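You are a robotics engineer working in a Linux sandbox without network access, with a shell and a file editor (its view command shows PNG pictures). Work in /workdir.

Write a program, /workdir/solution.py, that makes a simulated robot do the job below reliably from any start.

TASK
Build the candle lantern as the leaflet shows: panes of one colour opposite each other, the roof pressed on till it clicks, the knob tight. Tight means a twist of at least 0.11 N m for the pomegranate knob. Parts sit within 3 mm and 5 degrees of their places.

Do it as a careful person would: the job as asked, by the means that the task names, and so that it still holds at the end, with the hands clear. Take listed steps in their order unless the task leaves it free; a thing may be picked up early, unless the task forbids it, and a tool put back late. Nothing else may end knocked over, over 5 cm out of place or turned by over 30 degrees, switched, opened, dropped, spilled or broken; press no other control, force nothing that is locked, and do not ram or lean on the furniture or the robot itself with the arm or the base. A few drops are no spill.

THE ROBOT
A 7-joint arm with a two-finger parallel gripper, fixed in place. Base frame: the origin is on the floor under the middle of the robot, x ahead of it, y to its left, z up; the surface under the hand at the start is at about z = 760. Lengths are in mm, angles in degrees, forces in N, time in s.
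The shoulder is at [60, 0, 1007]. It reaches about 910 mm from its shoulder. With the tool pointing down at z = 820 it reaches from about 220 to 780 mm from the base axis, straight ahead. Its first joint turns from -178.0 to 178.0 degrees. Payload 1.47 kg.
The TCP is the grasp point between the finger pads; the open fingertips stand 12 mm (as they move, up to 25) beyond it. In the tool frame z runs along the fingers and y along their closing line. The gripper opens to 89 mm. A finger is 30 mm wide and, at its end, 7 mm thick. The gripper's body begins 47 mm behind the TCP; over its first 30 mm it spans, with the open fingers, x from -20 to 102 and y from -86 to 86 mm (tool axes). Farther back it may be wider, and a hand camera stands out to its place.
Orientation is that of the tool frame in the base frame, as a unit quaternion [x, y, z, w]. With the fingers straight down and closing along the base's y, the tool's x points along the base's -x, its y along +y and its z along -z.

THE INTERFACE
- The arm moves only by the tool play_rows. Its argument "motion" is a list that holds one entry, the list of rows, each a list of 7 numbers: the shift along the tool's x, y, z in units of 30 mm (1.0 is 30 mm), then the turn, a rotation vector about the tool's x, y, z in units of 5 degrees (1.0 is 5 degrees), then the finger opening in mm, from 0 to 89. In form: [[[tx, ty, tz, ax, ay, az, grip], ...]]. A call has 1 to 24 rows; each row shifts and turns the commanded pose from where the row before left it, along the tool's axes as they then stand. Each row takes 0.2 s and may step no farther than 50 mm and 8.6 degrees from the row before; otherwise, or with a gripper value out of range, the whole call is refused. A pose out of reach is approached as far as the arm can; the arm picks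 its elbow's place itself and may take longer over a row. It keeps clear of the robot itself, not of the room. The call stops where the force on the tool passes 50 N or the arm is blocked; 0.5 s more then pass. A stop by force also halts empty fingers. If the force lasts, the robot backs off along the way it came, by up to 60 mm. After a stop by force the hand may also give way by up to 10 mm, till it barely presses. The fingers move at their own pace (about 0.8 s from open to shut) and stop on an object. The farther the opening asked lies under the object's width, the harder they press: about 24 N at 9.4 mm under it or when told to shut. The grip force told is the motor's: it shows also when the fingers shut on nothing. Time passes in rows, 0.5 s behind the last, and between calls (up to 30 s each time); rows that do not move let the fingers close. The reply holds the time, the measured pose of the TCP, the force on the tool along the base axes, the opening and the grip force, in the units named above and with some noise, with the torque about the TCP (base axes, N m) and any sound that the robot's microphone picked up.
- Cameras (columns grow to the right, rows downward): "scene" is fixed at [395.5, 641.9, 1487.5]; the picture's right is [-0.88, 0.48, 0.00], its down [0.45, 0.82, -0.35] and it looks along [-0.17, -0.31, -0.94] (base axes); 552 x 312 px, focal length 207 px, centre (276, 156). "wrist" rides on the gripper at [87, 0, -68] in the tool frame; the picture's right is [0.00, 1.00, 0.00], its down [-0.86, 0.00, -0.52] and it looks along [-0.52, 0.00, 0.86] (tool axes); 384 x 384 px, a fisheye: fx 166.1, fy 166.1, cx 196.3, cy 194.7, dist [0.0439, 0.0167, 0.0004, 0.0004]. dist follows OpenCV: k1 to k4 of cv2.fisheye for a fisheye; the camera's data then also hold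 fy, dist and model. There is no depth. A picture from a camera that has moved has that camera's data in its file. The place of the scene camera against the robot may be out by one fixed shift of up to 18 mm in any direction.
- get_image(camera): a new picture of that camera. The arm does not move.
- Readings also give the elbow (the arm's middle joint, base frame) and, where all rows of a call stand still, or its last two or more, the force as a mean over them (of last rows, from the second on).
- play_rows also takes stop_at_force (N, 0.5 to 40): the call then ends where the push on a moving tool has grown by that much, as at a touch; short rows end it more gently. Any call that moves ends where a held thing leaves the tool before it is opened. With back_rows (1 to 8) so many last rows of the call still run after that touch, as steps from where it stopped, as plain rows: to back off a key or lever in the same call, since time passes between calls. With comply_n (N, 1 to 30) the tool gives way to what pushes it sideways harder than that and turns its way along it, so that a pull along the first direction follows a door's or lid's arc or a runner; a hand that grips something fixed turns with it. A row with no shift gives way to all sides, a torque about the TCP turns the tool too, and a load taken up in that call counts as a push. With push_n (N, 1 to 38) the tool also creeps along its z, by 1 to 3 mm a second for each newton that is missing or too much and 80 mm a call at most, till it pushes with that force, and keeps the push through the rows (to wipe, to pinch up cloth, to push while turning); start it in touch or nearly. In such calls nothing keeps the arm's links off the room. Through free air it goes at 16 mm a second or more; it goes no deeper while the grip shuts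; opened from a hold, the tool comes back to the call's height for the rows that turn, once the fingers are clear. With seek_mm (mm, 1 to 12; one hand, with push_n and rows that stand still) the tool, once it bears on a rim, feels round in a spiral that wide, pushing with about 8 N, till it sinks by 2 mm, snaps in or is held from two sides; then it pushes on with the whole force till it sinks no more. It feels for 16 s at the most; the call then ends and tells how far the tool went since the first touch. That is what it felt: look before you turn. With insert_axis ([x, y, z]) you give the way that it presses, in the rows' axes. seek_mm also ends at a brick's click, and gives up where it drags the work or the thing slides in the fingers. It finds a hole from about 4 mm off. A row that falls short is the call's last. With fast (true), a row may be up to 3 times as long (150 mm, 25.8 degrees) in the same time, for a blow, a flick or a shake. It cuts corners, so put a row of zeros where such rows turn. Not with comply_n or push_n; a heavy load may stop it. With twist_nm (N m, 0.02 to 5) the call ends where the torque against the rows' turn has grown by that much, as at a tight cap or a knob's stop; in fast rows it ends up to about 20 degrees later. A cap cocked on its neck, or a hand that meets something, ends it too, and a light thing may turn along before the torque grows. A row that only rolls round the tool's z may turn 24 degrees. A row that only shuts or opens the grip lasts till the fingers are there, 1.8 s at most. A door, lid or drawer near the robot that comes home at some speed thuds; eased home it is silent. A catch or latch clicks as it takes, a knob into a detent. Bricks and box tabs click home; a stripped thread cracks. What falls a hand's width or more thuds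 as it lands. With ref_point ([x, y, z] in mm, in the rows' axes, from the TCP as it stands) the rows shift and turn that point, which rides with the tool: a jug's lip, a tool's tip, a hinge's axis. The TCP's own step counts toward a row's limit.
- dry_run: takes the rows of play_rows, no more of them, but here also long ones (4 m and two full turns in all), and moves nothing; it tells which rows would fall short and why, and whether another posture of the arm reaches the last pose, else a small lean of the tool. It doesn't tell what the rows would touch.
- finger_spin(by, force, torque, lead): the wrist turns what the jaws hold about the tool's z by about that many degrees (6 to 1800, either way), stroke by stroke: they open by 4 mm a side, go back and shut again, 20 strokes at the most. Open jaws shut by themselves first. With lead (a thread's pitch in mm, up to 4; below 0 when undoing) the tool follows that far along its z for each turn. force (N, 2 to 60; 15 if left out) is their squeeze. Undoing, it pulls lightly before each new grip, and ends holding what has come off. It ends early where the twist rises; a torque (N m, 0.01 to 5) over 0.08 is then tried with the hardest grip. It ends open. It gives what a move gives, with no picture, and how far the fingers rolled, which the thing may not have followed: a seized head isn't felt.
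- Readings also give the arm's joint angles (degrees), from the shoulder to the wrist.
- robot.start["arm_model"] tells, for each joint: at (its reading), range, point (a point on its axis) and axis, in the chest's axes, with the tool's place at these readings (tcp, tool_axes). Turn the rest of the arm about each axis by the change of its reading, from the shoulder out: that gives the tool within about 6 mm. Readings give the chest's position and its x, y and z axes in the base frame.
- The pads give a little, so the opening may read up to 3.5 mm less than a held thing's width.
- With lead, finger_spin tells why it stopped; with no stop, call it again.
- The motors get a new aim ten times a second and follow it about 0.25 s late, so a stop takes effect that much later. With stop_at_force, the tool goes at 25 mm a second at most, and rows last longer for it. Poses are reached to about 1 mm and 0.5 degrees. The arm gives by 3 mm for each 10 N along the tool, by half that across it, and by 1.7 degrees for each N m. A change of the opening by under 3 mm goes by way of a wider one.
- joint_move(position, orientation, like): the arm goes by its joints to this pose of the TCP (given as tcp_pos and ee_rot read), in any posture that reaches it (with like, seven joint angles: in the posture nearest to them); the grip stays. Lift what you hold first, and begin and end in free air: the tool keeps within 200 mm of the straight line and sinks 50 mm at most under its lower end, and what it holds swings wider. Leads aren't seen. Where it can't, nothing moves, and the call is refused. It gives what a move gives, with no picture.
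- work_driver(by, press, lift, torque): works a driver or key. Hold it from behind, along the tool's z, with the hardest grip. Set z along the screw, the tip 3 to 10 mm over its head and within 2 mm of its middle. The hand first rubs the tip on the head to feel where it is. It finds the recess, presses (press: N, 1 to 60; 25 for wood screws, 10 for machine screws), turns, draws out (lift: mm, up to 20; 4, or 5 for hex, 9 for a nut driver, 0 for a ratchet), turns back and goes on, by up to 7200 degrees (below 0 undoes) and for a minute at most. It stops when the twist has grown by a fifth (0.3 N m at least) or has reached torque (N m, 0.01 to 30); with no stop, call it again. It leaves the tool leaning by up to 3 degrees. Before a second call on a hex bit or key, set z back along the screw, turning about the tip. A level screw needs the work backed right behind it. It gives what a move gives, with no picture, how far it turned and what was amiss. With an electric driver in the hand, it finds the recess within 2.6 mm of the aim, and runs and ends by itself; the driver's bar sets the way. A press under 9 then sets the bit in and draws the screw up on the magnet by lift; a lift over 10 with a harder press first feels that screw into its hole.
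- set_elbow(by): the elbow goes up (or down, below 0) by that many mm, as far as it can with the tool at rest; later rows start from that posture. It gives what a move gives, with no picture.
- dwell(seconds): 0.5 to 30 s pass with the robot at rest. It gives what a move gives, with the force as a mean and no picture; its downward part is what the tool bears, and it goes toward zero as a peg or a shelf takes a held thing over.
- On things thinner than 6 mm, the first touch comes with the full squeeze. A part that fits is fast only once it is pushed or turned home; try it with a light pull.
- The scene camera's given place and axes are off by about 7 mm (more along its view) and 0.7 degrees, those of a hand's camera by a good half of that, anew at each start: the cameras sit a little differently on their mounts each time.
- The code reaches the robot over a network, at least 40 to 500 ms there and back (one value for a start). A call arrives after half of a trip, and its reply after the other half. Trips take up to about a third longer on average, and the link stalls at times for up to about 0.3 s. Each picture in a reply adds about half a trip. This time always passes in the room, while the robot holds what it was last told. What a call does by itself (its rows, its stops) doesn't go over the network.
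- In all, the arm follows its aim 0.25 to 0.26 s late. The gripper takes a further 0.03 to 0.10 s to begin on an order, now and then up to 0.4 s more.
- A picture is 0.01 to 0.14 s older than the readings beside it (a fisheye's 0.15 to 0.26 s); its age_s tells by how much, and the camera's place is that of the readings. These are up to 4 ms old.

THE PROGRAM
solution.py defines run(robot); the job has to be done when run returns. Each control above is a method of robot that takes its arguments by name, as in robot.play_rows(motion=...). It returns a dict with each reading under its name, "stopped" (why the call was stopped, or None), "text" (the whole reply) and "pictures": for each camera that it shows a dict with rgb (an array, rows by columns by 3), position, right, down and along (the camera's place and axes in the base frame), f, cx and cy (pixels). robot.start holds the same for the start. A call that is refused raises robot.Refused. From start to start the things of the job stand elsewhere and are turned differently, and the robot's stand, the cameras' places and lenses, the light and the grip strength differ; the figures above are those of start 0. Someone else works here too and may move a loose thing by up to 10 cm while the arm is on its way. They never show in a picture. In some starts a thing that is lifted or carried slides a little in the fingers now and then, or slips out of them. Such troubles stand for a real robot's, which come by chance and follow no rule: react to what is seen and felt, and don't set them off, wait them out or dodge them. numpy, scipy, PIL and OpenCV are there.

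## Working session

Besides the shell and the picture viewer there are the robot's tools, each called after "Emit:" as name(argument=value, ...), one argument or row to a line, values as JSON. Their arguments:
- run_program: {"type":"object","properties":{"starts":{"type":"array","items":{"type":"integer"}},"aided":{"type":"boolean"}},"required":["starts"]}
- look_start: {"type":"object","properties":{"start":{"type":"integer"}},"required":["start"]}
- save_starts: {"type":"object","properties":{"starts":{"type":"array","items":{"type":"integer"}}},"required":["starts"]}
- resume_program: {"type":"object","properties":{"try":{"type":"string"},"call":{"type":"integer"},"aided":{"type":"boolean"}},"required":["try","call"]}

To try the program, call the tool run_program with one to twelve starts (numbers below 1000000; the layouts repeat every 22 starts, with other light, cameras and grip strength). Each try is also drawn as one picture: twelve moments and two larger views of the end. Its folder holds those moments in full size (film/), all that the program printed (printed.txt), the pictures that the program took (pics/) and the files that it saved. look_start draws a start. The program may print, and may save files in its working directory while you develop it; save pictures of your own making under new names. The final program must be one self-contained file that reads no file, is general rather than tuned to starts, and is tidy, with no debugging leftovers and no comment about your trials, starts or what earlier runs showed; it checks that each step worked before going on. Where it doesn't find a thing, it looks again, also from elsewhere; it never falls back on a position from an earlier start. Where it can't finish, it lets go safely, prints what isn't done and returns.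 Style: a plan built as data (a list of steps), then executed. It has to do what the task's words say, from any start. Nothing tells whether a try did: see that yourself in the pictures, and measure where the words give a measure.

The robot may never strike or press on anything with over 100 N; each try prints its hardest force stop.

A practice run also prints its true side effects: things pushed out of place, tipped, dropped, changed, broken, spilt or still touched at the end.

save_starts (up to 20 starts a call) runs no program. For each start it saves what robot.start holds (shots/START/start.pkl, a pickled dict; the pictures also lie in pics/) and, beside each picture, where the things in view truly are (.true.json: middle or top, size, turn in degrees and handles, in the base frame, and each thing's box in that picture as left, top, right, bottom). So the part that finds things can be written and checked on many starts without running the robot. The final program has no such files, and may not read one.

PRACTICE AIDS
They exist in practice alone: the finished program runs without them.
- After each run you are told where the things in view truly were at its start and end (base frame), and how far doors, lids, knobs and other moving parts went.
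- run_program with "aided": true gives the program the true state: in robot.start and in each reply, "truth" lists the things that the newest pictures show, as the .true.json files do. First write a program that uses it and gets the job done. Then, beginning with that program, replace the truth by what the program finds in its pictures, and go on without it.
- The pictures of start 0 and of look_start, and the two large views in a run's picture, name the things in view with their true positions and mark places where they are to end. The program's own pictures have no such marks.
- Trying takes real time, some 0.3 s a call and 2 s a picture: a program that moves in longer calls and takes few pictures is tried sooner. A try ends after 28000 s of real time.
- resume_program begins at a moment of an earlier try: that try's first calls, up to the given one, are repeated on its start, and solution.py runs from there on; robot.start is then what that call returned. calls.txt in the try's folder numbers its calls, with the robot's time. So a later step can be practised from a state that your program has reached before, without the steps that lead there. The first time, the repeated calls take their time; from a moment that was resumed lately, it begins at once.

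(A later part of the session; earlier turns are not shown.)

Emit:
run_program(
  starts=[2,3,7,8,12,13,15,18],
  aided=true,
)

```text
start 2: the program ran to its end; ended at 954 s after 535 calls; force stops 0; side effects: none; picture: runs/026_start2/film.png
truly, at the start (base frame, mm): lantern frame middle [278.0, 380.0, 819.0], turned -178.0 degrees; lantern candle middle [425.0, 340.0, 786.0], turned 102.0 degrees; red glass pane middle [80.0, 545.0, 821.0], turned -46.0 degrees; green glass pane middle [122.0, 585.0, 821.0], turned -46.0 degrees; red glass pane middle [205.0, 666.0, 821.0], turned -46.0 degrees; green glass pane middle [164.0, 626.0, 821.0], turned -46.0 degrees; lantern roof middle [491.0, 197.0, 802.0], turned -49.0 degrees; pomegranate knob middle [322.0, 241.0, 780.0], turned -158.0 degrees; glass pane board middle [143.0, 606.0, 773.0], turned -46.0 degrees
truly, at the end (base frame, mm): lantern frame middle [278.0, 380.0, 819.0], turned -178.0 degrees; green glass pane middle [276.0, 426.0, 826.0], turned -178.0 degrees; lantern roof middle [278.0, 380.0, 903.0], turned 3.0 degrees; pomegranate knob middle [278.0, 380.0, 949.0], turned -96.0 degrees; glass pane board middle [143.0, 606.0, 773.0], turned -46.0 degrees; lantern roof board middle [484.0, 216.0, 764.0], turned -45.0 degrees; lantern leaflet middle [643.0, 502.0, 893.0], turned -45.0 degrees
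[136] candle: the candle did not come to rest in its seat
[550] knob: the part slipped out of the fingers
[951] knob: in place

start 3: the program ran to its end; ended at 1199 s after 662 calls; force stops 0; side effects: none; picture: runs/026_start3/film.png
truly, at the start (base frame, mm): lantern frame middle [331.0, 533.0, 819.0], turned 137.0 degrees; lantern candle middle [175.0, 461.0, 786.0], turned -96.0 degrees; red glass pane middle [49.0, 601.0, 821.0], turned -55.0 degrees; green glass pane middle [97.0, 634.0, 821.0], turned -55.0 degrees; red glass pane middle [192.0, 700.0, 821.0], turned -55.0 degrees; green glass pane middle [145.0, 667.0, 821.0], turned -55.0 degrees; lantern roof middle [431.0, 347.0, 802.0], turned -132.0 degrees; pomegranate knob middle [359.0, 234.0, 789.0], turned -74.0 degrees; lantern roof board middle [436.0, 326.0, 764.0], turned -48.0 degrees; spoon rest middle [703.0, 322.0, 774.0], turned 39.0 degrees; sponge middle [675.0, -3.0, 776.0]
truly, at the end (base frame, mm): lantern frame middle [331.0, 533.0, 819.0], turned 137.0 degrees; red glass pane middle [297.0, 566.0, 826.0], turned -133.0 degrees; green glass pane middle [298.0, 499.0, 826.0], turned -43.0 degrees; lantern roof middle [331.0, 533.0, 903.0], turned -133.0 degrees; pomegranate knob middle [331.0, 533.0, 949.0], turned -50.0 degrees; lantern leaflet middle [601.0, 623.0, 893.0], turned -40.0 degrees; lantern roof board middle [436.0, 326.0, 764.0], turned -48.0 degrees; glass pane board middle [120.0, 650.0, 773.0], turned -55.0 degrees
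[146] candle: the candle did not come to rest in its seat
[214] candle: the candle did not come to rest in its seat
[277] candle: the candle did not come to rest in its seat
[351] candle: the candle did not come to rest in its seat
[418] candle: the candle did not come to rest in its seat
[1196] knob: in place

start 7: the program ran to its end; ended at 662 s after 355 calls; force stops 0; side effects: none; picture: runs/026_start7/film.png
truly, at the start (base frame, mm): lantern frame middle [559.0, 287.0, 819.0], turned 5.0 degrees; lantern candle middle [419.0, 19.0, 795.0], turned -125.0 degrees; red glass pane middle [405.0, 509.0, 821.0], turned -93.0 degrees; green glass pane middle [463.0, 507.0, 821.0], turned -93.0 degrees; red glass pane middle [579.0, 501.0, 821.0], turned -93.0 degrees; green glass pane middle [521.0, 504.0, 821.0], turned -93.0 degrees; lantern roof middle [526.0, 130.0, 800.0], turned -11.0 degrees; pomegranate knob middle [450.0, 331.0, 780.0], turned -142.0 degrees; lantern roof board middle [487.0, 19.0, 764.0], turned -98.0 degrees; spoon rest middle [675.0, -220.0, 774.0], turned -6.0 degrees; sponge middle [425.0, -430.0, 776.0]
truly, at the end (base frame, mm): lantern frame middle [559.0, 287.0, 819.0], turned 5.0 degrees; lantern candle middle [419.0, 20.0, 795.0], turned -130.0 degrees; red glass pane middle [405.0, 509.0, 821.0], turned -93.0 degrees; green glass pane middle [463.0, 507.0, 821.0], turned -93.0 degrees; red glass pane middle [579.0, 501.0, 821.0], turned -93.0 degrees; green glass pane middle [521.0, 504.0, 821.0], turned -93.0 degrees; lantern roof middle [526.0, 130.0, 800.0], turned -11.0 degrees; pomegranate knob middle [450.0, 331.0, 780.0], turned -142.0 degrees; lantern roof board middle [487.0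, 19.0, 764.0], turned -98.0 degrees
[154] candle: the candle did not come to rest in its seat
[221] candle: the candle did not come to rest in its seat
[289] candle: the candle did not come to rest in its seat
[358] candle: the candle did not come to rest in its seat
[427] candle: the candle did not come to rest in its seat
[504] candle: the candle did not come to rest in its seat
[570] candle: the candle did not come to rest in its seat
[640] candle: the candle did not come to rest in its seat
[659] Stopped: the candle could not be fitted. Not done: candle, first red pane, second red pane, first green pane, second green pane, roof, knob.

start 8: the program ran to its end; ended at 1242 s after 586 calls; force stops 0; side effects: none; picture: runs/026_start8/film.png
truly, at the start (base frame, mm): lantern frame middle [408.0, 193.0, 819.0], turned 116.0 degrees; lantern candle middle [337.0, -212.0, 790.0], turned 74.0 degrees; red glass pane middle [356.0, 463.0, 821.0], turned -88.0 degrees; green glass pane middle [414.0, 466.0, 821.0], turned -88.0 degrees; red glass pane middle [530.0, 471.0, 821.0], turned -88.0 degrees; green glass pane middle [472.0, 468.0, 821.0], turned -88.0 degrees; lantern roof middle [490.0, -100.0, 802.0], turned -82.0 degrees; pomegranate knob middle [453.0, 39.0, 775.0], turned 159.0 degrees; glass pane board middle [443.0, 467.0, 773.0], turned -88.0 degrees
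truly, at the end (base frame, mm): lantern frame middle [408.0, 193.0, 819.0], turned 116.0 degrees; red glass pane middle [387.0, 235.0, 826.0], turned -154.0 degrees; lantern roof middle [408.0, 193.0, 903.0], turned -64.0 degrees; pomegranate knob middle [408.0, 193.0, 949.0], turned -40.0 degrees; glass pane board middle [443.0, 467.0, 773.0], turned -88.0 degrees; lantern roof board middle [445.0, -90.0, 764.0], turned -90.0 degrees
[156] candle: the candle did not come to rest in its seat
[1240] knob: in place

start 12: the program ran to its end; ended at 1106 s after 636 calls; force stops 0; side effects: none; picture: runs/026_start12/film.png
truly, at the start (base frame, mm): lantern frame middle [358.0, 396.0, 819.0], turned -114.0 degrees; lantern candle middle [426.0, 199.0, 790.0], turned -75.0 degrees; red glass pane middle [117.0, 606.0, 821.0], turned -30.0 degrees; green glass pane middle [146.0, 656.0, 821.0], turned -30.0 degrees; red glass pane middle [205.0, 756.0, 821.0], turned -30.0 degrees; green glass pane middle [175.0, 706.0, 821.0], turned -30.0 degrees; lantern roof middle [556.0, 342.0, 802.0], turned 113.0 degrees; pomegranate knob middle [614.0, 211.0, 789.0], turned 83.0 degrees; glass pane board middle [161.0, 681.0, 773.0], turned -30.0 degrees
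truly, at the end (base frame, mm): lantern frame middle [358.0, 396.0, 819.0], turned -114.0 degrees; lantern roof middle [358.0, 396.0, 903.0], turned 157.0 degrees; pomegranate knob middle [358.0, 396.0, 949.0], turned 115.0 degrees; lantern roof board middle [555.0, 286.0, 764.0], turned -45.0 degrees
[135] candle: the candle did not come to rest in its seat
[196] candle: the candle did not come to rest in its seat
[1104] knob: in place

start 13: the program ran to its end; ended at 1237 s after 678 calls; force stops 0; side effects: none; picture: runs/026_start13/film.png
truly, at the start (base frame, mm): lantern frame middle [297.0, 296.0, 819.0], turned -36.0 degrees; lantern candle middle [386.0, 230.0, 786.0], turned 134.0 degrees; red glass pane middle [97.0, 495.0, 821.0], turned -63.0 degrees; green glass pane middle [149.0, 522.0, 821.0], turned -63.0 degrees; red glass pane middle [252.0, 575.0, 821.0], turned -63.0 degrees; green glass pane middle [200.0, 549.0, 821.0], turned -63.0 degrees; lantern roof middle [585.0, 51.0, 799.0], turned 128.0 degrees; pomegranate knob middle [444.0, 274.0, 775.0], turned 18.0 degrees; lantern roof board middle [520.0, 181.0, 764.0], turned -45.0 degrees; lantern leaflet middle [685.0, 492.0, 893.0], turned -38.0 degrees; glass pane board middle [175.0, 535.0, 773.0], turned -63.0 degrees
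truly, at the end (base frame, mm): lantern frame middle [297.0, 296.0, 819.0], turned -36.0 degrees; green glass pane middle [269.0, 259.0, 826.0], turned 144.0 degrees; red glass pane middle [334.0, 268.0, 826.0], turned -126.0 degrees; lantern roof middle [297.0, 296.0, 903.0], turned 144.0 degrees; pomegranate knob middle [297.0, 296.0, 949.0], turned -118.0 degrees; lantern roof board middle [520.0, 181.0, 764.0], turned -45.0 degrees; glass pane board middle [174.0, 535.0, 773.0], turned -63.0 degrees
[144] candle: the candle did not come to rest in its seat
[218] candle: the candle did not come to rest in its seat
[288] candle: the candle did not come to rest in its seat
[361] candle: the candle did not come to rest in its seat
[1235] knob: in place

start 15: the program ran to its end; ended at 1121 s after 589 calls; force stops 0; side effects: none; picture: runs/026_start15/film.png
truly, at the start (base frame, mm): lantern frame middle [277.0, 365.0, 819.0], turned 50.0 degrees; lantern candle middle [325.0, 282.0, 780.0], turned -130.0 degrees; red glass pane middle [115.0, 592.0, 821.0], turned -70.0 degrees; green glass pane middle [170.0, 612.0, 821.0], turned -70.0 degrees; red glass pane middle [279.0, 652.0, 821.0], turned -70.0 degrees; green glass pane middle [224.0, 632.0, 821.0], turned -70.0 degrees; lantern roof middle [531.0, 263.0, 802.0], turned 154.0 degrees; pomegranate knob middle [401.0, 389.0, 780.0], turned 95.0 degrees; glass pane board middle [197.0, 622.0, 773.0], turned -70.0 degrees
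truly, at the end (base frame, mm): lantern frame middle [277.0, 365.0, 819.0], turned 50.0 degrees; green glass pane middle [247.0, 329.0, 826.0], turned -40.0 degrees; red glass pane middle [313.0, 335.0, 826.0], turned -130.0 degrees; lantern roof middle [277.0, 365.0, 903.0], turned 140.0 degrees; pomegranate knob middle [277.0, 365.0, 949.0], turned 121.0 degrees; glass pane board middle [196.0, 622.0, 773.0], turned -70.0 degrees; lantern roof board middle [528.0, 262.0, 764.0], turned -48.0 degrees
[261] candle: the candle did not come to rest in its seat
[645] roof: the part slipped out of the fingers
[1118] knob: in place

start 18: the program ran to its end; ended at 1360 s after 705 calls; force stops 0; side effects: none; picture: runs/026_start18/film.png
truly, at the start (base frame, mm): lantern frame middle [404.0, 437.0, 819.0], turned -37.0 degrees; lantern candle middle [459.0, 300.0, 790.0], turned 150.0 degrees; red glass pane middle [154.0, 528.0, 821.0], turned -38.0 degrees; green glass pane middle [190.0, 574.0, 821.0], turned -38.0 degrees; red glass pane middle [261.0, 666.0, 821.0], turned -38.0 degrees; green glass pane middle [225.0, 620.0, 821.0], turned -38.0 degrees; lantern roof middle [590.0, 74.0, 800.0], turned 179.0 degrees; pomegranate knob middle [322.0, 345.0, 780.0], turned 7.0 degrees; lantern roof board middle [542.0, 214.0, 764.0], turned -42.0 degrees
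truly, at the end (base frame, mm): lantern frame middle [404.0, 437.0, 819.0], turned -37.0 degrees; red glass pane middle [366.0, 465.0, 826.0], turned -126.0 degrees; green glass pane middle [376.0, 400.0, 826.0], turned 144.0 degrees; lantern roof middle [404.0, 437.0, 903.0], turned -126.0 degrees; pomegranate knob middle [404.0, 437.0, 949.0], turned 1.0 degrees; glass pane board middle [207.0, 597.0, 773.0], turned -38.0 degrees; lantern leaflet middle [719.0, 533.0, 893.0], turned -39.0 degrees; lantern roof board middle [542.0, 214.0, 764.0], turned -42.0 degrees
[148] candle: the candle did not come to rest in its seat
[225] candle: the candle did not come to rest in its seat
[292] candle: the candle did not come to rest in its seat
[361] candle: the candle did not come to rest in its seat
[438] candle: the candle did not come to rest in its seat
[506] candle: the candle did not come to rest in its seat
[1357] knob: in place
```

```bash
cd /workdir; cut -c1-260 runs/026_start7/log.txt | head -50; echo; cut -c1-260 runs/026_start2/log.txt
```

```text
[36]    REACH [61.1, -26.8, 19.6, 125.5, 12.4, 60.4, -10.0] [91.3, 429.4, 1100.4] 12.4, 60.4, -10.0]
elbow: [0.7, -66.6, 1289.0]
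out of reach, approached as far as the arm can: row 1
chest position: [-0.1, 0.1, 1007.2]
chest axes: [[1.0, 0.0, 0.0], [0.0, 1.0, 0.0], [0.0, 0.0, 1.0]]
[36]    elbow [37.9, -32.8, 36.4, 124.5, 26.0, 64.5, -20.6] -> [61.1, -26.8, 19.6, 125.5, 12.4, 60.4, -10.0] None
[73] calib 0.87 [559.4 286.  819. ] y5.1 t0.0 (err [ 0.4 -1.   0. ] y5 t0) [1.8 3.2 1. ] [-3.7  3.7  0.3]
[73] stock {'frame': (559, 286), 'rack': (491, 504), 'candle': (418, 16), 'first red pane': (405, 508), 'second red pane': (578, 500), 'first green pane': (462, 505), 'second green pane': (520, 503), 'roof': (525, 128), 'knob': (450, 329)} ['rack', 'spare']
[115]  #11 lantern True [-0.7  0.5  0. ]
[115]  #11 candle 0.81 [419.3  18.2 794.2] y22.2 t0.0 (err [ 0.3 -0.8 -0.8] y-125 t0); []
[139]  #12 hold [-0.   0.   4.1] [-0.  -0.1  0. ] true [-0.  -0.7  3.8] 0
[154] candle: the candle did not come to rest in its seat
[163]  #13 hold [-0.   0.  -0.1] [-0.  -0.1 -0. ] true [-0.1 -0.8 -0.3] 0
[171]    touch [0.9 0.4 6.6] 2.5
[187]  #15 candle 0.82 [420.3  18.5 794.2] y10.8 t0.3 (err [ 0.3 -0.5 -0.8] y-127 t0); []
[210]  #16 hold [-0.   0.   0.7] [-0.  -0.3 -0. ] true [-0.3 -0.5  0.5] 0
[221] candle: the candle did not come to rest in its seat
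[230]  #17 hold [-0.   0.  -0.1] [-0.  -0.1 -0. ] true [-1.  -1.2  0.3] 0
[236]    touch [ 0.7 -0.1  6.8] 2.5
[252]  #19 candle 0.82 [420.3  18.1 794. ] y0.9 t0.4 (err [ 0.3 -0.9 -1. ] y-123 t0); []
[275]  #20 hold [-0.   0.  -0.7] [-0.  -0.1 -0. ] true [ 0.2 -0.5 -0.4] 0
[289] candle: the candle did not come to rest in its seat
[298]  #21 hold [-0.   0.  -0.1] [-0. -0. -0.] true [-0.1 -0.8 -0.6] 0
[310]    touch [-0.5  0.5  7. ] 2.5
[327]  #23 candle 0.82 [419.7  18.6 793.8] y24.7 t0.1 (err [ 0.7 -1.4 -1.2] y-120 t0); []
[350]  #24 hold [-0.   0.  -0.9] [-0.  -0.2 -0. ] true [-0.2 -1.2 -1.1] 0
[358] candle: the candle did not come to rest in its seat
[367]  #25 hold [-0.   0.  -0.1] [-0.  -0.1 -0. ] true [-0.4 -0.9 -0. ] 0
[377]    touch [-0.8  0.8  7.3] 2.5
[393]  #27 candle 0.82 [418.1  19.1 794.1] y5.5 t0.3 (err [ 0.1 -0.9 -0.9] y-123 t0); []
[416]  #28 hold [-0.   0.  -0.4] [-0.  -0.1  0. ] true [ 0.3 -0.8 -1.2] 1
[416]  #28 lantern True [ 0.6 -0.8 -0.1]
[427] candle: the candle did not come to rest in its seat
[436]  #29 hold [-0.  0.  0.] [-0.  0.  0.] true [-0.1 -1.4 -0.3] 0
[448]    touch [ 0.2 -0.2  6.6] 2.5
[466]  #31 lantern True [-0.8  0.4  0. ]
[466]  #31 candle 0.82 [418.7  19.2 793.8] y1.6 t0.1 (err [-0.3 -0.8 -1.2] y-126 t0); []
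[489]  #32 hold [-0.   0.  -1.1] [-0.  -0.2 -0. ] true [-0.6 -0.7 -0.9] 0
[504] candle: the candle did not come to rest in its seat
[512]  #33 hold [-0.   0.  -0.1] [-0.  0. -0.] true [-0.  -1.4 -0.2] 0
[520]    touch [1.3 0.  7.3] 2.5
[537]  #35 candle 0.81 [419.1  19.7 794. ] y9.4 t0.2 (err [ 0.1 -1.3 -1. ] y-130 t0); []
[560]  #36 hold [-0.   0.  -0.8] [-0.  -0.1  0. ] true [-0.7 -0.8 -0.6] 0
[570] candle: the candle did not come to rest in its seat
[579]  #37 hold [-0.   0.  -0.1] [-0.  -0.1  0. ] true [-0.2 -0.3 -0.1] 0
[587]    touch [ 0.5 -0.2  7.3] 2.5
[603]  #39 lantern True [-0.5  1.   0. ]
[603]  #39 candle 0.83 [419.5  19.5 794.2] y-1.5 t0.3 (err [ 0.5 -0.5 -0.8] y-130 t0); []
[625]  #40 hold [-0.   0.  -0.6] [-0.  -0.3 -0. ] true [ 0.2 -1.  -0.4] 0
[625]  #40 lantern True [ 0.5 -0.9 -0.1]

[62] calib 0.86 [278.  380.4 819.4] y92.2 t0.0 (err [0.  0.4 0.4] y-178 t0) [-1.1 -3.5  9.2] [-5.7  3.7 -0.6]
[62] stock {'frame': (278, 380), 'rack': (143, 606), 'candle': (425, 340), 'first red pane': (80, 546), 'second red pane': (206, 667), 'first green pane': (122, 586), 'second green pane': (164, 626), 'roof': (491, 198), 'knob': (322, 242)} ['rack', 'spare']
[101]  #11 lantern True [0.5 0.6 0.1]
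[101]  #11 candle 0.81 [426.  340.6 785.7] y4.5 t0.4 (err [ 1.   0.6 -0.3] y102 t0); []
[122]  #12 hold [-0.   0.   1.8] [-0.  -0.3 -0. ] true [-0.5 -0.3  2.8] 0
[122]  #12 lantern True [-0.6 -0.8 -0. ]
[136] candle: the candle did not come to rest in its seat
[143]  #13 hold [-0.   0.   0.1] [-0.  -0.1 -0. ] true [-1.  -0.5  0.7] 0
[150]    touch [0.2 0.4 6.9] 2.5
[166]  #15 lantern True [0.6 0.8 0. ]
[166]  #15 candle 0.81 [426.2 341.2 785.5] y5.6 t0.1 (err [ 0.2  0.2 -0.5] y96 t0); []
[188]  #16 hold [-0.   0.  -0.8] [-0.  -0.1 -0. ] true [-0.5 -0.5 -0.2] 0
[202]    touch [ 0.4 -0.1 -0.4] 3
[216]    seat 0.92
[216]  #18 in place? True [278.6 380.8 799.8] y91.4 t0.7 (err [ 0.6  0.8 -0.2] y152 t0)
[216] candle: in place
[224]    REACH [48.1, -4.5, 38.7, 131.9, 3.4, 51.4, -49.2] [81.4, 427.5, 903.9]  3.4, 51.4, -49.2]
elbow: [47.5, 36.7, 1301.0]
out of reach, approached as far as the arm can: row 1
chest position: [-0.0, 0.0, 1006.9]
chest axes: [[1.0, 0.0, 0.0], [0.0, 1.0, 0.0], [0.0, 0.0, 1.0]]
[224]    elbow [48.1, -4.5, 38.7, 131.9, 3.4, 51.4, -49.2] -> [48.1, -4.5, 38.7, 131.9, 3.4, 51.4, -49.2] None
[227]    rack err [0.2 0.7] -0.2 moved [-0.6  0.1]
[227]  #20 first red pane 0.85 [ 80.8 546.  821.4] y133.6 t0.4 (err [0.8 1.  0.4] y-46 t0); []
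[230]    REACH [70.8, 19.7, 5.6, 102.2, -2.3, 58.2, -56.6] [197.0, 539.0, 904.0] .3, 58.2, -56.6]
elbow: [106.2, 141.3, 1263.5]
out of reach, approached as far as the arm can: row 1
chest position: [-0.0, 0.0, 1006.9]
chest axes: [[1.0, 0.0, 0.0], [0.0, 1.0, 0.0], [0.0, 0.0, 1.0]]
[230]    elbow [47.3, 22.8, 32.8, 101.9, -14.2, 59.3, -48.6] -> [70.8, 19.7, 5.6, 102.2, -2.3, 58.2, -56.6] None
[248]  #21 hold [0. 0. 0.] [0. 0. 0.] true [-0.5  0.1  6.1] 0
[264]    touch [-0.2 -0.9 11.3] 4
[275]    seat 0.79
[275]  #23 in place? True [231.5 378.6 826. ] y91.9 t0.2 (err [ 1.5  1.6 -0. ] y-88 t0)
[275] first red pane: in place
[284]    rack err [-0.9  1.1] -0.3 moved [0.4 0.3]
[284]  #25 second red pane 0.85 [206.1 666.8 821.2] y133.6 t0.2 (err [1.1 0.8 0.2] y-46 t0); []
[304]  #26 hold [0. 0. 0.] [-0. -0.  0.] true [-0.7 -0.5  5.1] 0
[320]    touch [ 0.1  0.3 10.2] 4
[331]    seat 0.80
[331]  #28 in place? True [325.8 382.7 825.9] y-87.9 t0.1 (err [ 0.8  0.7 -0.1] y-88 t0)
[331] second red pane: in place
[340]    rack err [-0.9  1.4] -0.3 moved [-0.  -0.3]
[340]  #30 first green pane 0.85 [122.4 586.4 821.3] y133.5 t0.2 (err [0.4 1.4 0.3] y-46 t0); []
[363]  #31 hold [0. 0. 0.] [ 0. -0.  0.] true [-0.8  0.5  3.4] 0
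[385]    touch [-0.3  0.8  8.8] 4
[395]    seat 0.82
[395]  #33 in place? True [280.6 333.6 825.7] y-177.9 t0.1 (err [ 1.6  0.6 -0.3] y-178 t0)
[395] first green pane: in place
[406]    rack err [0.1 0.7] -0.3 moved [-0.2  0. ]
[406]  #35 second green pane 0.81 [164.5 626.5 821.1] y133.5 t0.2 (err [0.5 0.5 0.1] y-46 t0); []
[431]  #36 hold [0. 0. 0.] [0. 0. 0.] true [-0.2  0.7 -0.4] 0
[454]    touch [0.7 0.3 5.5] 4
[464]    seat 0.80
[464]  #38 in place? True [277.4 426.3 826.2] y2.1 t0.2 (err [1.4 0.3 0.2] y-178 t0)
[464] second green pane: in place
[477]  #40 roof 0.80 [491.3 197.5 801.3] y41.3 t0.2 (err [ 0.3  0.5 -0.7] y-49 t0); []
[496]  #41 hold [-0.   0.  -1.4] [-0.1 -0.1  0.1] true [-1.3 -0.5 -0.4] 0
[496]  #41 lantern True [ 0.6  0.7 -0. ]
[504]    heard snap [277.5, 380.8, 935.6]
[504]    touch [-0.5  0.4  0.6] 3
[521]    seat 0.91
[521]  #43 in place? True [278.2 380.4 903.1] y92.1 t0.1 (err [0.2 0.4 0.1] y2 t0)
[521] roof: in place
[531]  #45 knob 0.83 [322.3 241.4 780.1] y18.9 t0.0 (err [0.3 0.4 0.1] y-158 t0); []
[550]    stopped stopped in row 3: the held thing left the tool; the commanded pose is now the measured one [324.3, 242.5, 858.0] 0.0
[550] knob: the part slipped out of the fingers
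[562]  #47 knob 0.77 [322.3 241.9 780.4] y-2.6 t0.1 (err [0.3 0.9 0.4] y-158 t0); []
[572]  #49 knob 0.82 [322.6 241.9 780.8] y2.2 t0.0 (err [0.6 0.9 0.8] y-158 t0); []
[594]  #50 hold [ 0.  -0.   0.5] [-0.   0.2  0. ] true [-1.2 -0.8  1.5] 0
[607]    touch [-0.4  0.   8.8] 3
[613]    heard pop [277.6, 380.3, 972.5]
[613]    screw False 974.3 [278.3 380.5 973.1] -95
[629]    heard snap [277.4, 379.4, 936.1]
[643]    heard pop [278.2, 380.0, 970.7]
[650]    screw False 971.3 [278.6 381.1 970.4] -94
[661]    heard snap [277.7, 378.8, 935.4]
[673]    heard pop [278.3, 379.8, 969.2]
[680]    screw False 969.8 [277.4 381.4 969.3] -94
[692]    heard snap [277.6, 378.8, 935.8]
[711]    heard pop [277.6, 381.3, 968.2]
[711]    screw False 969.7 [278.3 381.5 968.8] -94
[721]    heard snap [277.4, 379.2, 935.3]
[746]    screw False 969.5 [278.2 379.9 968.8] -93
[764]    screw False 967.4 [278.3 380.  966.8] -93
[786]    heard pop [277.5, 380.2, 966.6]
[786]    screw False 968.3 [278.2 380.4 967.2] -92
[802]    heard snap [277.7, 379.9, 935.7]
[816]    heard pop [278.3, 380.1, 966.7]
[823]    screw False 967.3 [278.1 380.6 966.8] -92
[834]    heard snap [277.6, 379.8, 935.7]
[853]    heard pop [278.6, 380.4, 965.4]
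[853]    screw False 966.6 [279.3 380.6 966. ] -93
[866]    heard snap [277.8, 379.3, 935.6]
[878]    heard pop [278.4, 380.3, 965.5]
[884]    screw True 966.1 [278.4 379.8 965.2] -70
[898]    heard snap [277.6, 379.8, 935.7]
[912]    heard pop [277.7, 380.1, 964.9]
[914]    screw True 965.4 [278.7 380.  965.4] 94
[922]    heard snap [277.7, 379.8, 936.2]
[938]    screw True 964.8 [278.9 379.6 964.6] 96
[951]    seat 0.86
[951]  #52 in place? True [278.2 380.4 949.5] y96.7 t0.6 (err [0.2 0.4 0.5] y-96 t0)
[951] knob: in place
[953]    REACH [25.1, -8.8, 33.0, 119.0, 5.2, 68.5, 55.7] [277.8, 379.6, 1002.7] , 5.2, 68.5, 55.7]
elbow: [44.9, 23.7, 1305.0]
out of reach, approached as far as the arm can: row 1
chest position: [-0.0, 0.0, 1006.9]
chest axes: [[1.0, 0.0, 0.0], [0.0, 1.0, 0.0], [0.0, 0.0, 1.0]]
[953]    elbow [25.1, -8.8, 33.0, 119.0, 5.2, 68.5, 55.7] -> [25.1, -8.8, 33.0, 119.0, 5.2, 68.5, 55.7] None
[954] cpu 135 real 1581
```

```bash
cd /workdir && ls runs/026_start7; sed -n 60,95p runs/026_start7/calls.txt | cut -c1-260
```

```text
calls.txt
film
film.png
log.pkl
log.txt
pics
printed.txt
solution.py
60 148.7 s play_rows
61 150.0 s play_rows
62 151.3 s play_rows
63 154.2 s play_rows
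64 156.3 s play_rows
65 160.1 s play_rows
66 161.8 s play_rows
67 163.0 s dwell
68 163.2 s get_image
69 164.7 s play_rows
70 166.0 s play_rows
71 170.7 s play_rows
72 171.8 s play_rows
73 173.5 s play_rows
74 174.6 s play_rows
75 175.7 s play_rows
76 178.4 s play_rows
77 179.3 s play_rows
78 180.6 s dwell
79 180.8 s get_image
80 185.9 s play_rows
81 187.2 s dwell
82 187.4 s get_image
83 189.5 s dry_run
84 190.5 s play_rows
85 193.2 s play_rows
86 194.3 s play_rows
87 195.7 s play_rows
88 197.2 s play_rows
89 199.5 s play_rows
90 201.3 s play_rows
91 203.0 s play_rows
92 204.9 s play_rows
93 209.1 s play_rows
94 210.3 s dwell
95 210.5 s get_image
```

```bash
cd /workdir && for s in 3 8 12; do echo == $s; grep -v -e '^elbow' -e '^chest' -e '^out of' -e REACH runs/026_start$s/log.txt | cut -c1-230 | awk '/candle: in place/{f=1} f||/calib|stock|way/'; done
```

```text
== 3
[70] calib 0.80 [331.8 532.8 819.4] y46.8 t0.1 (err [ 0.8 -0.2  0.4] y137 t0) [ 2.  -1.3  2.1] [ 0.5  1.1 -1.8]
[70] stock {'frame': (331, 532), 'rack': (121, 649), 'candle': (178, 458), 'first red pane': (50, 599), 'second red pane': (192, 699), 'first green pane': (97, 632), 'second green pane': (145, 665), 'roof': (431, 346), 'knob': (35
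[494] candle: in place
[503]    rack err [0.6 0.6] -0.1 moved [-0.  -0.3]
[503]  #36 first red pane 0.87 [ 50.2 600.1 821.1] y125.0 t0.6 (err [ 1.2 -0.9  0.1] y-55 t0); []
[525]  #37 hold [0. 0. 0.] [0. 0. 0.] true [-0.7 -0.8 -0.3] 0
[541]    touch [0.7 0.6 5.3] 4
[553]    seat 0.74
[553]  #39 in place? True [298.  564.6 825.9] y46.9 t0.0 (err [ 0.  -1.4 -0.1] y-133 t0)
[553] first red pane: in place
[562]  #41 lantern True [-1.2  0.9 -0.1]
[562]    rack err [0.8 0.4] -0.1 moved [-0.2  0.2]
[562]  #41 second red pane 0.82 [193.1 699.6 821.3] y125.1 t0.1 (err [ 1.1 -0.4  0.3] y-55 t0); []
[584]  #42 hold [0. 0. 0.] [ 0. -0. -0.] true [ 0.3 -0.6 -0.1] 0
[584]  #42 lantern True [ 1.1 -0.9 -0. ]
[607]    touch [0.4 0.  5.9] 4
[618]    seat 0.78
[618]  #44 in place? True [366.6 501.  825.7] y-132.8 t0.3 (err [ 0.6  0.  -0.3] y-133 t0)
[618] second red pane: in place
[626]    elbow [57.2, 14.8, 32.9, 112.2, -9.9, 55.7, -29.9] -> [57.2, 14.8, 32.9, 112.2, -9.9, 55.7, -29.9] None
[630]    rack err [0.7 0.7] -0.1 moved [ 0.1 -0.3]
[630]  #46 first green pane 0.86 [ 97.7 633.1 820.8] y124.9 t0.6 (err [ 0.7 -0.9 -0.2] y-55 t0); []
[652]  #47 hold [0. 0. 0.] [ 0. -0.  0.] true [ 1.5 -0.5 -0.1] 0
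[677]    touch [-0.1  0.3  5.5] 4
[687]    seat 0.81
[687]  #49 in place? True [299.1 499.2 825.7] y136.7 t0.3 (err [ 1.1  0.2 -0.3] y-43 t0)
[687] first green pane: in place
[696]    rack err [0.6 0.3] 0.0 moved [0.1 0.4]
[696]  #51 second green pane 0.85 [145.2 666.2 820.9] y125.0 t0.6 (err [ 1.2 -0.8 -0.1] y-55 t0); []
[719]  #52 hold [0. 0. 0.] [-0.  0.  0.] true [ 0.4 -0.3 -0.4] 0
[741]    touch [ 0.3 -0.3  5.6] 4
[752]    seat 0.79
[752]  #54 in place? True [363.8 567.  825.4] y-43.1 t0.2 (err [-0.2  0.  -0.6] y-43 t0)
[752] second green pane: in place
[763]  #56 roof 0.77 [431.4 346.9 801.6] y48.2 t0.1 (err [ 0.4 -0.1 -0.4] y-132 t0); [0.43]
[787]  #57 hold [ 0.   0.  -0.8] [-0.1 -0.2 -0.1] true [-0.1 -0.8 -0.2] 0
[787]  #57 lantern True [-0.8  0.3 -0.1]
[802]    touch [0.2 0.9 2.3] 3
[804]    heard snap [330.6, 532.7, 935.8]
[821]    seat 0.82
[821]  #59 in place? True [332.1 532.7 903.3] y47.0 t0.1 (err [ 1.1 -0.3  0.3] y-133 t0)
[821] roof: in place
[824]    elbow [35.3, 29.5, 37.0, 83.1, -18.1, 73.3, -49.1] -> [41.8, 27.5, 27.9, 83.3, -13.2, 72.4, -52.0] None
[836]  #61 knob 0.78 [359.9 233.4 789. ] y11.9 t0.5 (err [ 0.9 -0.6 -0. ] y-74 t0); []
[860]  #62 hold [ 0.   0.  -0.4] [0.  0.1 0. ] true [-0.1 -0.3 -0. ] 1
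[862]    elbow [35.6, 22.0, 34.3, 86.7, -12.6, 75.3, 9.3] -> [35.6, 22.0, 34.3, 86.7, -12.6, 75.3, 9.3] None
[879]    touch [0.2 0.  8.2] 3
[886]    heard pop [331.0, 532.7, 964.2]
[886]    screw False 965.3 [331.8 532.6 964.2] -100
[901]    heard snap [331.6, 533.7, 936.4]
[926]    heard pop [331.4, 531.8, 969.9]
[926]    screw False 970.9 [332.2 531.7 969.9] -99
[941]    heard snap [331.3, 533.4, 936.7]
[955]    heard pop [331.1, 532.6, 969.7]
[962]    screw False 969.7 [331.8 533.2 969.1] -99
[976]    heard snap [331.3, 533.4, 936.8]
[1004]    screw False 970.1 [331.8 533.1 969.6] -99
[1026]    screw False 969.5 [331.6 533.3 968.7] -99
[1045]    screw False 968.5 [331.  533.2 968. ] -99
[1069]    heard pop [330.7, 532.3, 967.8]
[1069]    screw False 968.8 [331.5 532.2 967.8] -99
[1079]    heard snap [330.9, 533.1, 936.1]
[1100]    screw False 967.9 [332.  533.1 967.1] -98
[1123]    screw False 967.7 [331.8 533.1 967. ] -98
[1145]    heard pop [330.8, 532.7, 965.7]
[1145]    screw True 966.6 [331.6 532.6 965.7] -76
[1158]    heard snap [331.2, 533.5, 937.2]
[1181]    screw True 966.6 [332.  532.8 966.2] 81
[1185]    elbow [35.3, 29.1, 38.7, 77.6, -18.3, 79.2, -81.4] -> [45.0, 26.0, 24.4, 78.1, -11.0, 77.8, -85.5] None
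[1196]    seat 0.82
[1196]  #64 in place? True [332.3 532.6 950. ] y43.4 t1.6 (err [ 1.3 -0.4  1. ] y-50 t0)
[1196] knob: in place
[1199] cpu 156 real 1934
== 8
[71] calib 0.84 [407.9 192.7 819.5] y25.7 t0.0 (err [-0.1 -0.3  0.5] y116 t0) [-0.6 -2.3 -2. ] [2.2 0.6 0.7]
[71] stock {'frame': (407, 192), 'rack': (443, 465), 'candle': (332, -212), 'first red pane': (356, 462), 'second red pane': (530, 469), 'first green pane': (414, 464), 'second green pane': (472, 467), 'roof': (490, -100), 'knob':
[120]   way [352.1 -38.  805.4   0.5  12.9  -9.6] [397.7  29.  815.4  -3.3   0.    0. ] [ 0.  -0.  41.4] 40.0
[195]   way [352.5 -37.9 805.3   2.2  12.9  -9.9] [397.9  29.  815.4  -3.3   0.    0. ] [ 0.  -0.  41.4] 40.0
[256] candle: in place
[266]    rack err [0.8 1.5] 0.3 moved [ 0.4 -0.8]
[266]  #20 first red pane 0.87 [357.2 462.4 821. ] y92.3 t0.4 (err [ 1.2 -0.6  0. ] y-88 t0); []
[291]  #21 hold [0. 0. 0.] [ 0. -0.  0.] true [ 0.1 -0.6 -0.4] 0
[309]    touch [0.6 0.1 4.6] 4
[322]    seat 0.76
[322]  #23 in place? True [388.  234.4 825.8] y25.6 t0.3 (err [ 1.  -0.6 -0.2] y-154 t0)
[322] first red pane: in place
[335]    rack err [0.7 0.5] 0.5 moved [0.  0.9]
[335]  #25 second red pane 0.87 [531.  470.  820.7] y92.2 t0.2 (err [ 1.  -1.  -0.3] y-88 t0); []
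[360]  #26 hold [0. 0. 0.] [0. 0. 0.] true [-0.2 -1.  -0. ] 0
[385]    touch [0.4 0.1 5.5] 4
[398]    seat 0.78
[398]  #28 in place? True [430.2 150.2 825.9] y-154.3 t0.3 (err [ 1.2 -0.8 -0.1] y-154 t0)
[398] second red pane: in place
[410]    rack err [0.7 1.5] 0.4 moved [ 0.1 -0.9]
[410]  #30 first green pane 0.87 [415.  465.1 821.1] y92.2 t0.2 (err [ 1.  -0.9  0.1] y-88 t0); [0.58]
[436]  #31 hold [0. 0. 0.] [0. 0. 0.] true [ 1.4 -0.1 -0.1] 0
[463]    touch [0.  0.4 5.4] 4
[477]    seat 0.81
[477]  #33 in place? True [366.1 173.6 825.9] y115.6 t0.2 (err [ 1.1 -0.4 -0.1] y-64 t0)
[477] first green pane: in place
[490]    rack err [0.9 0.7] 0.4 moved [-0.2  0.8]
[490]  #35 second green pane 0.84 [472.6 467.4 821. ] y92.3 t0.4 (err [ 0.6 -0.6 -0. ] y-88 t0); []
[516]  #36 hold [0. 0. 0.] [0. 0. 0.] true [ 1.4  0.3 -0.3] 0
[535]    touch [0.2 0.  5.6] 4
[548]    seat 0.82
[548]  #38 in place? True [451.2 213.7 825.7] y-64.4 t0.2 (err [ 1.2 -0.3 -0.3] y-64 t0)
[548] second green pane: in place
[562]  #40 roof 0.81 [ 490.6 -100.8  801.7] y7.9 t0.1 (err [ 0.6 -0.8 -0.3] y-82 t0); [0.37]
[588]  #41 hold [-0.  -0.  -1.1] [ 0.1 -0.1 -0.1] true [-0.6 -0.8 -0.8] 1
[600]    heard snap [408.0, 193.7, 937.0]
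[619]    seat 0.83
[619]  #43 in place? True [408.1 192.7 903.2] y25.4 t0.1 (err [ 1.1 -0.3  0.2] y-65 t0)
[619] roof: in place
[631]  #45 knob 0.79 [452.9  38.5 775.6] y154.5 t73.0 (err [-0.1 -0.5  0.6] y159 t73); []
[631]    dry would fall short: row 14 (row 14: the arm would meet the robot's body; short by 6.0 mm and 3.0 degrees; no clear posture reaches the last pose from he
[631]   no way
[678]  #46 hold [0.  0.  0.1] [ 0.   0.1 -0. ] true [-0.8 -0.4  0.1] 73
[690]    touch [-0.8  0.5  6.3] 2.5
[707]  #48 knob 0.77 [ 490.3 -148.5  784.9] y-110.7 t73.2 (err [ 0.3 -0.5  0.9] y-104 t73); []
[707]   way [447.1 -19.  799.3  -1.7  -0.8  28.2] [342.7 -27.2 801.5  -2.9   2.3 -44.9] [11.4  0.  31.9] 30.0
[739]  #49 hold [-0.6 -0.   0.7] [-0. -0.  0.] true [-1.  -1.   1.4] 0
[754]    touch [0.6 0.1 5.4] 2.5
[773]  #51 knob 0.79 [ 355.6 -150.3  789.5] y2.9 t0.5 (err [ 0.6 -0.3  0.5] y-97 t0); []
[799]  #52 hold [ 0. -0. -0.] [ 0.   0.2 -0. ] true [-0.6 -1.1  1.1] 0
[819]    heard pop [406.7, 193.1, 965.9]
[819]    touch [-0.5  0.   8.2] 3
[827]    screw False 965.8 [408.1 191.5 965.1] -86
[844]    heard snap [407.7, 193.6, 937.2]
[875]    heard pop [407.0, 193.7, 970.5]
[875]    screw False 971.5 [407.9 193.  970.5] -88
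[886]    heard snap [406.8, 193.2, 936.6]
[911]    screw False 970.2 [408.3 193.4 969.6] -89
[939]    screw False 969.9 [408.3 192.7 969.2] -90
[951]    heard pop [407.0, 193.2, 968.3]
[959]    screw False 968.2 [408.1 192.2 967.5] -90
[976]    heard snap [407.7, 193.4, 936.8]
[991]    heard pop [407.2, 193.3, 967.8]
[998]    screw False 967.8 [407.8 192.4 967.2] -90
[1008]    heard snap [408.0, 193.6, 935.9]
[1023]    heard pop [407.2, 192.9, 967.5]
[1030]    screw False 967.5 [408.  192.6 967. ] -91
[1039]    heard snap [407.5, 193.3, 936.1]
[1069]    heard pop [407.1, 192.9, 966.4]
[1069]    screw False 967.4 [408.  192.2 966.4] -90
[1086]    heard snap [407.6, 193.5, 937.1]
[1115]    heard pop [407.2, 192.5, 966.4]
[1115]    screw False 967.2 [408.1 191.8 966.4] -90
[1126]    heard snap [407.3, 192.9, 936.5]
[1149]    heard pop [407.6, 192.6, 966.4]
[1156]    screw True 966.4 [408.  193.1 966. ] -67
[1166]    heard snap [407.2, 193.2, 935.9]
[1184]    heard pop [407.9, 192.5, 965.9]
[1184]    screw True 966.3 [408.8 191.8 965.9] 94
[1201]    heard snap [407.1, 192.9, 936.4]
[1223]    screw True 965.7 [408.7 192.1 965.6] 94
[1240]    seat 0.81
[1240]  #54 in place? True [408.1 192.7 949.7] y25.0 t0.6 (err [ 0.1 -0.3  0.7] y-40 t0)
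[1240] knob: in place
[1242] cpu 154 real 1870
== 12
[61] calib 0.84 [358.8 397.4 819.4] y66.2 t0.1 (err [0.8 1.4 0.4] y-114 t0) [2.5 1.4 8.6] [-1.6 -0.8 -2.8]
[61] stock {'frame': (358, 397), 'rack': (161, 683), 'candle': (425, 201), 'first red pane': (117, 608), 'second red pane': (204, 758), 'first green pane': (146, 658), 'second green pane': (175, 708), 'roof': (557, 343), 'knob': (
[102]   way [414.6  28.5 804.2  -5.9   4.   14.1] [496.4  53.  815.1  13.2   0.1   0.1] [ 0.  -0.  41.4] 40.0
[168]   way [415.8  28.7 804.8  -0.7   4.4  14.7] [496.3  53.  815.1  13.2   0.1   0.1] [ 0.  -0.  41.4] 40.0
[228]   way [416.3  28.6 804.6  -4.7   4.8  15.2] [496.3  53.  814.9  13.2   0.1   0.1] [ 0.  -0.  41.4] 40.0
[282] candle: in place
[292]    elbow [33.4, 15.2, 48.9, 115.2, -13.6, 55.5, -60.7] -> [62.3, 10.8, 17.9, 115.4, -3.7, 54.5, -67.7] None
[295]    rack err [-0.3  1.5] -0.2 moved [-0.8  0.7]
[295]  #24 first red pane 0.84 [117.3 607.  820.5] y150.2 t0.5 (err [ 0.3  1.  -0.5] y-30 t0); []
[316]  #25 hold [0. 0. 0.] [ 0.  0. -0.] true [-1.6  0.2 -0.9] 0
[338]    touch [-0.   0.1  4.6] 4
[349]    seat 0.72
[349]  #27 in place? True [315.4 416.6 825.6] y66.1 t0.3 (err [ 0.4  0.6 -0.4] y-114 t0)
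[349] first red pane: in place
[357]    rack err [-0.   1.1] -0.0 moved [-0.3  0.4]
[357]  #29 second red pane 0.78 [205.  757.2 821.6] y150.0 t0.4 (err [1.  1.2 0.6] y-30 t0); []
[357]   no way
[357]   way [769.7  79.2 846.9 -19.1  -6.7  19.2] [608.4  84.6 845.9 -24.6  -8.4  18.2] [-0.  -1.2 77.3] 84.0
[381]  #30 hold [-0.2  0.1  1.8] [-0.2 -0.3  0. ] true [-0.8  0.3  1.1] 1
[381]    rack err [-0.6  1.3] -0.1 moved [ 0.5 -0.2]
[389]    touch [-0.  -0.4  7.2] 3
[395]    touch [-0.1  0.3  7.1] 3
[402]    touch [0.4 0.3 7. ] 3
[412]    touch [-0.3  0.8  6.9] 3
[422]    touch [-0.6 -0.3  7.2] 3
[432]    touch [-0.  -0.4  7.2] 3
[442]    touch [-0.2  0.6  7.2] 3
[451]    touch [-0.2  0.4  6.9] 3
[465]    touch [ 0.1 -0.6  4.1] 4
[478]    rack err [-0.4  1.2] -0.1 moved [-0.2  0.2]
[478]  #32 second red pane 0.86 [118.3 607.9 821.1] y150.2 t2.3 (err [0.3 0.9 0.1] y-30 t2); []
[498]  #33 hold [0. 0. 0.] [-0.  0. -0.] true [-1.2 -0.2  0.4] 0
[516]    touch [0.2 0.1 5.4] 4
[527]    seat 0.78
[527]  #35 in place? True [402.3 378.9 825.8] y-113.5 t0.4 (err [ 1.3  1.9 -0.2] y-114 t0)
[527] second red pane: in place
[538]    rack err [0.  1.6] -0.0 moved [-0.5 -0.5]
[538]  #37 first green pane 0.87 [147.1 656.8 821.2] y150.3 t0.2 (err [1.1 0.8 0.2] y-30 t0); []
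[563]  #38 hold [0. 0. 0.] [ 0. -0.  0.] true [0.  1.  0.2] 0
[563]  #38 lantern True [-0.   0.8  0. ]
[580]    touch [-0.5 -0.4  6. ] 4
[591]    seat 0.80
[591]  #40 in place? True [339.2 354.8 825.6] y156.7 t0.6 (err [ 0.2  1.8 -0.4] y156 t0)
[591] first green pane: in place
[604]    rack err [0.  1.3] -0.0 moved [-0.   0.3]
[604]  #42 second green pane 0.75 [175.7 707.2 821.4] y150.1 t0.2 (err [-0.3  1.2  0.4] y-30 t0); []
[604]   way [716.2  80.7 863.3  69.4   9.3   3.7] [542.6  54.3 867.4 -78.1  -9.7   2.2] [-0.7  0.  93.9] 3.0
[629]  #43 hold [0. 0. 0.] [0. 0. 0.] true [-0.5  1.5  0.1] 0
[629]  #43 lantern True [ 1.   0.4 -0. ]
[652]    touch [ 0.2 -0.2  6. ] 4
[663]    seat 0.81
[663]  #45 in place? True [377.5 440.8 825.7] y-23.8 t0.3 (err [ 0.5  1.8 -0.3] y156 t0)
[663] second green pane: in place
[674]  #47 roof 0.79 [557.1 342.7 801.9] y23.0 t0.3 (err [ 1.1  0.7 -0.1] y113 t0); []
[697]  #48 hold [0.  0.1 0.1] [-0.2 -0.3 -0. ] true [-0.5 -0.5 -0.4] 0
[697]  #48 lantern True [-1.1  0.5  0. ]
[711]    touch [ 0.3 -0.3  0.9] 3
[714]    heard snap [357.8, 394.9, 935.3]
[730]    seat 0.88
[730]  #50 in place? True [358.9 397.  903.2] y66.4 t0.2 (err [0.9 1.  0.2] y156 t0)
[730] roof: in place
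[742]  #52 knob 0.79 [615.1 212.7 789. ] y6.3 t0.3 (err [1.1 1.7 0. ] y83 t0); []
[763]  #53 hold [ 0.  -0.   0.2] [-0.   0.3  0. ] true [-1.  -0.1 -0.6] 1
[780]    touch [-0.5 -0.   7.6] 3
[787]    heard pop [358.1, 396.7, 962.9]
[787]    screw False 963.8 [358.4 397.7 962.8] -97
[797]    heard snap [358.0, 395.3, 936.1]
[823]    heard pop [358.6, 396.8, 970.6]
[823]    screw False 971.2 [358.9 397.8 970.5] -97
[832]    heard snap [358.2, 396.1, 935.7]
[858]    heard pop [358.5, 396.5, 969.8]
[858]    screw False 970.6 [358.8 397.5 969.7] -97
[868]    heard snap [358.1, 396.1, 935.8]
[890]    heard pop [358.6, 397.2, 969.4]
[890]    screw False 970.0 [358.9 398.2 969.3] -98
[900]    heard snap [358.0, 395.6, 936.0]
[924]    heard pop [358.8, 396.6, 968.9]
[924]    screw False 969.6 [359.1 397.6 968.8] -98
[935]    heard snap [358.1, 395.4, 936.1]
[954]    heard pop [358.3, 396.4, 968.3]
[954]    screw False 969.1 [358.6 397.4 968.2] -98
[963]    heard snap [358.3, 396.0, 935.5]
[984]    screw False 968.4 [358.6 397.4 967.5] -98
[1003]    heard pop [359.1, 396.2, 966.4]
[1003]    screw False 967.3 [359.4 397.2 966.3] -97
[1012]    heard snap [357.9, 395.5, 935.9]
[1037]    screw False 967.2 [358.8 397.3 966.5] -98
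[1054]    heard pop [358.7, 396.5, 966.6]
[1061]    screw True 966.4 [358.1 396.8 965.8] -75
[1069]    heard snap [358.7, 396.9, 936.4]
[1090]    screw True 965.9 [359.  396.9 966. ] 90
[1104]    seat 0.82
[1104]  #55 in place? True [359.2 397.4 949.6] y63.7 t0.7 (err [1.2 1.4 0.6] y115 t0)
[1104] knob: in place
[1106] cpu 125 real 1749
```

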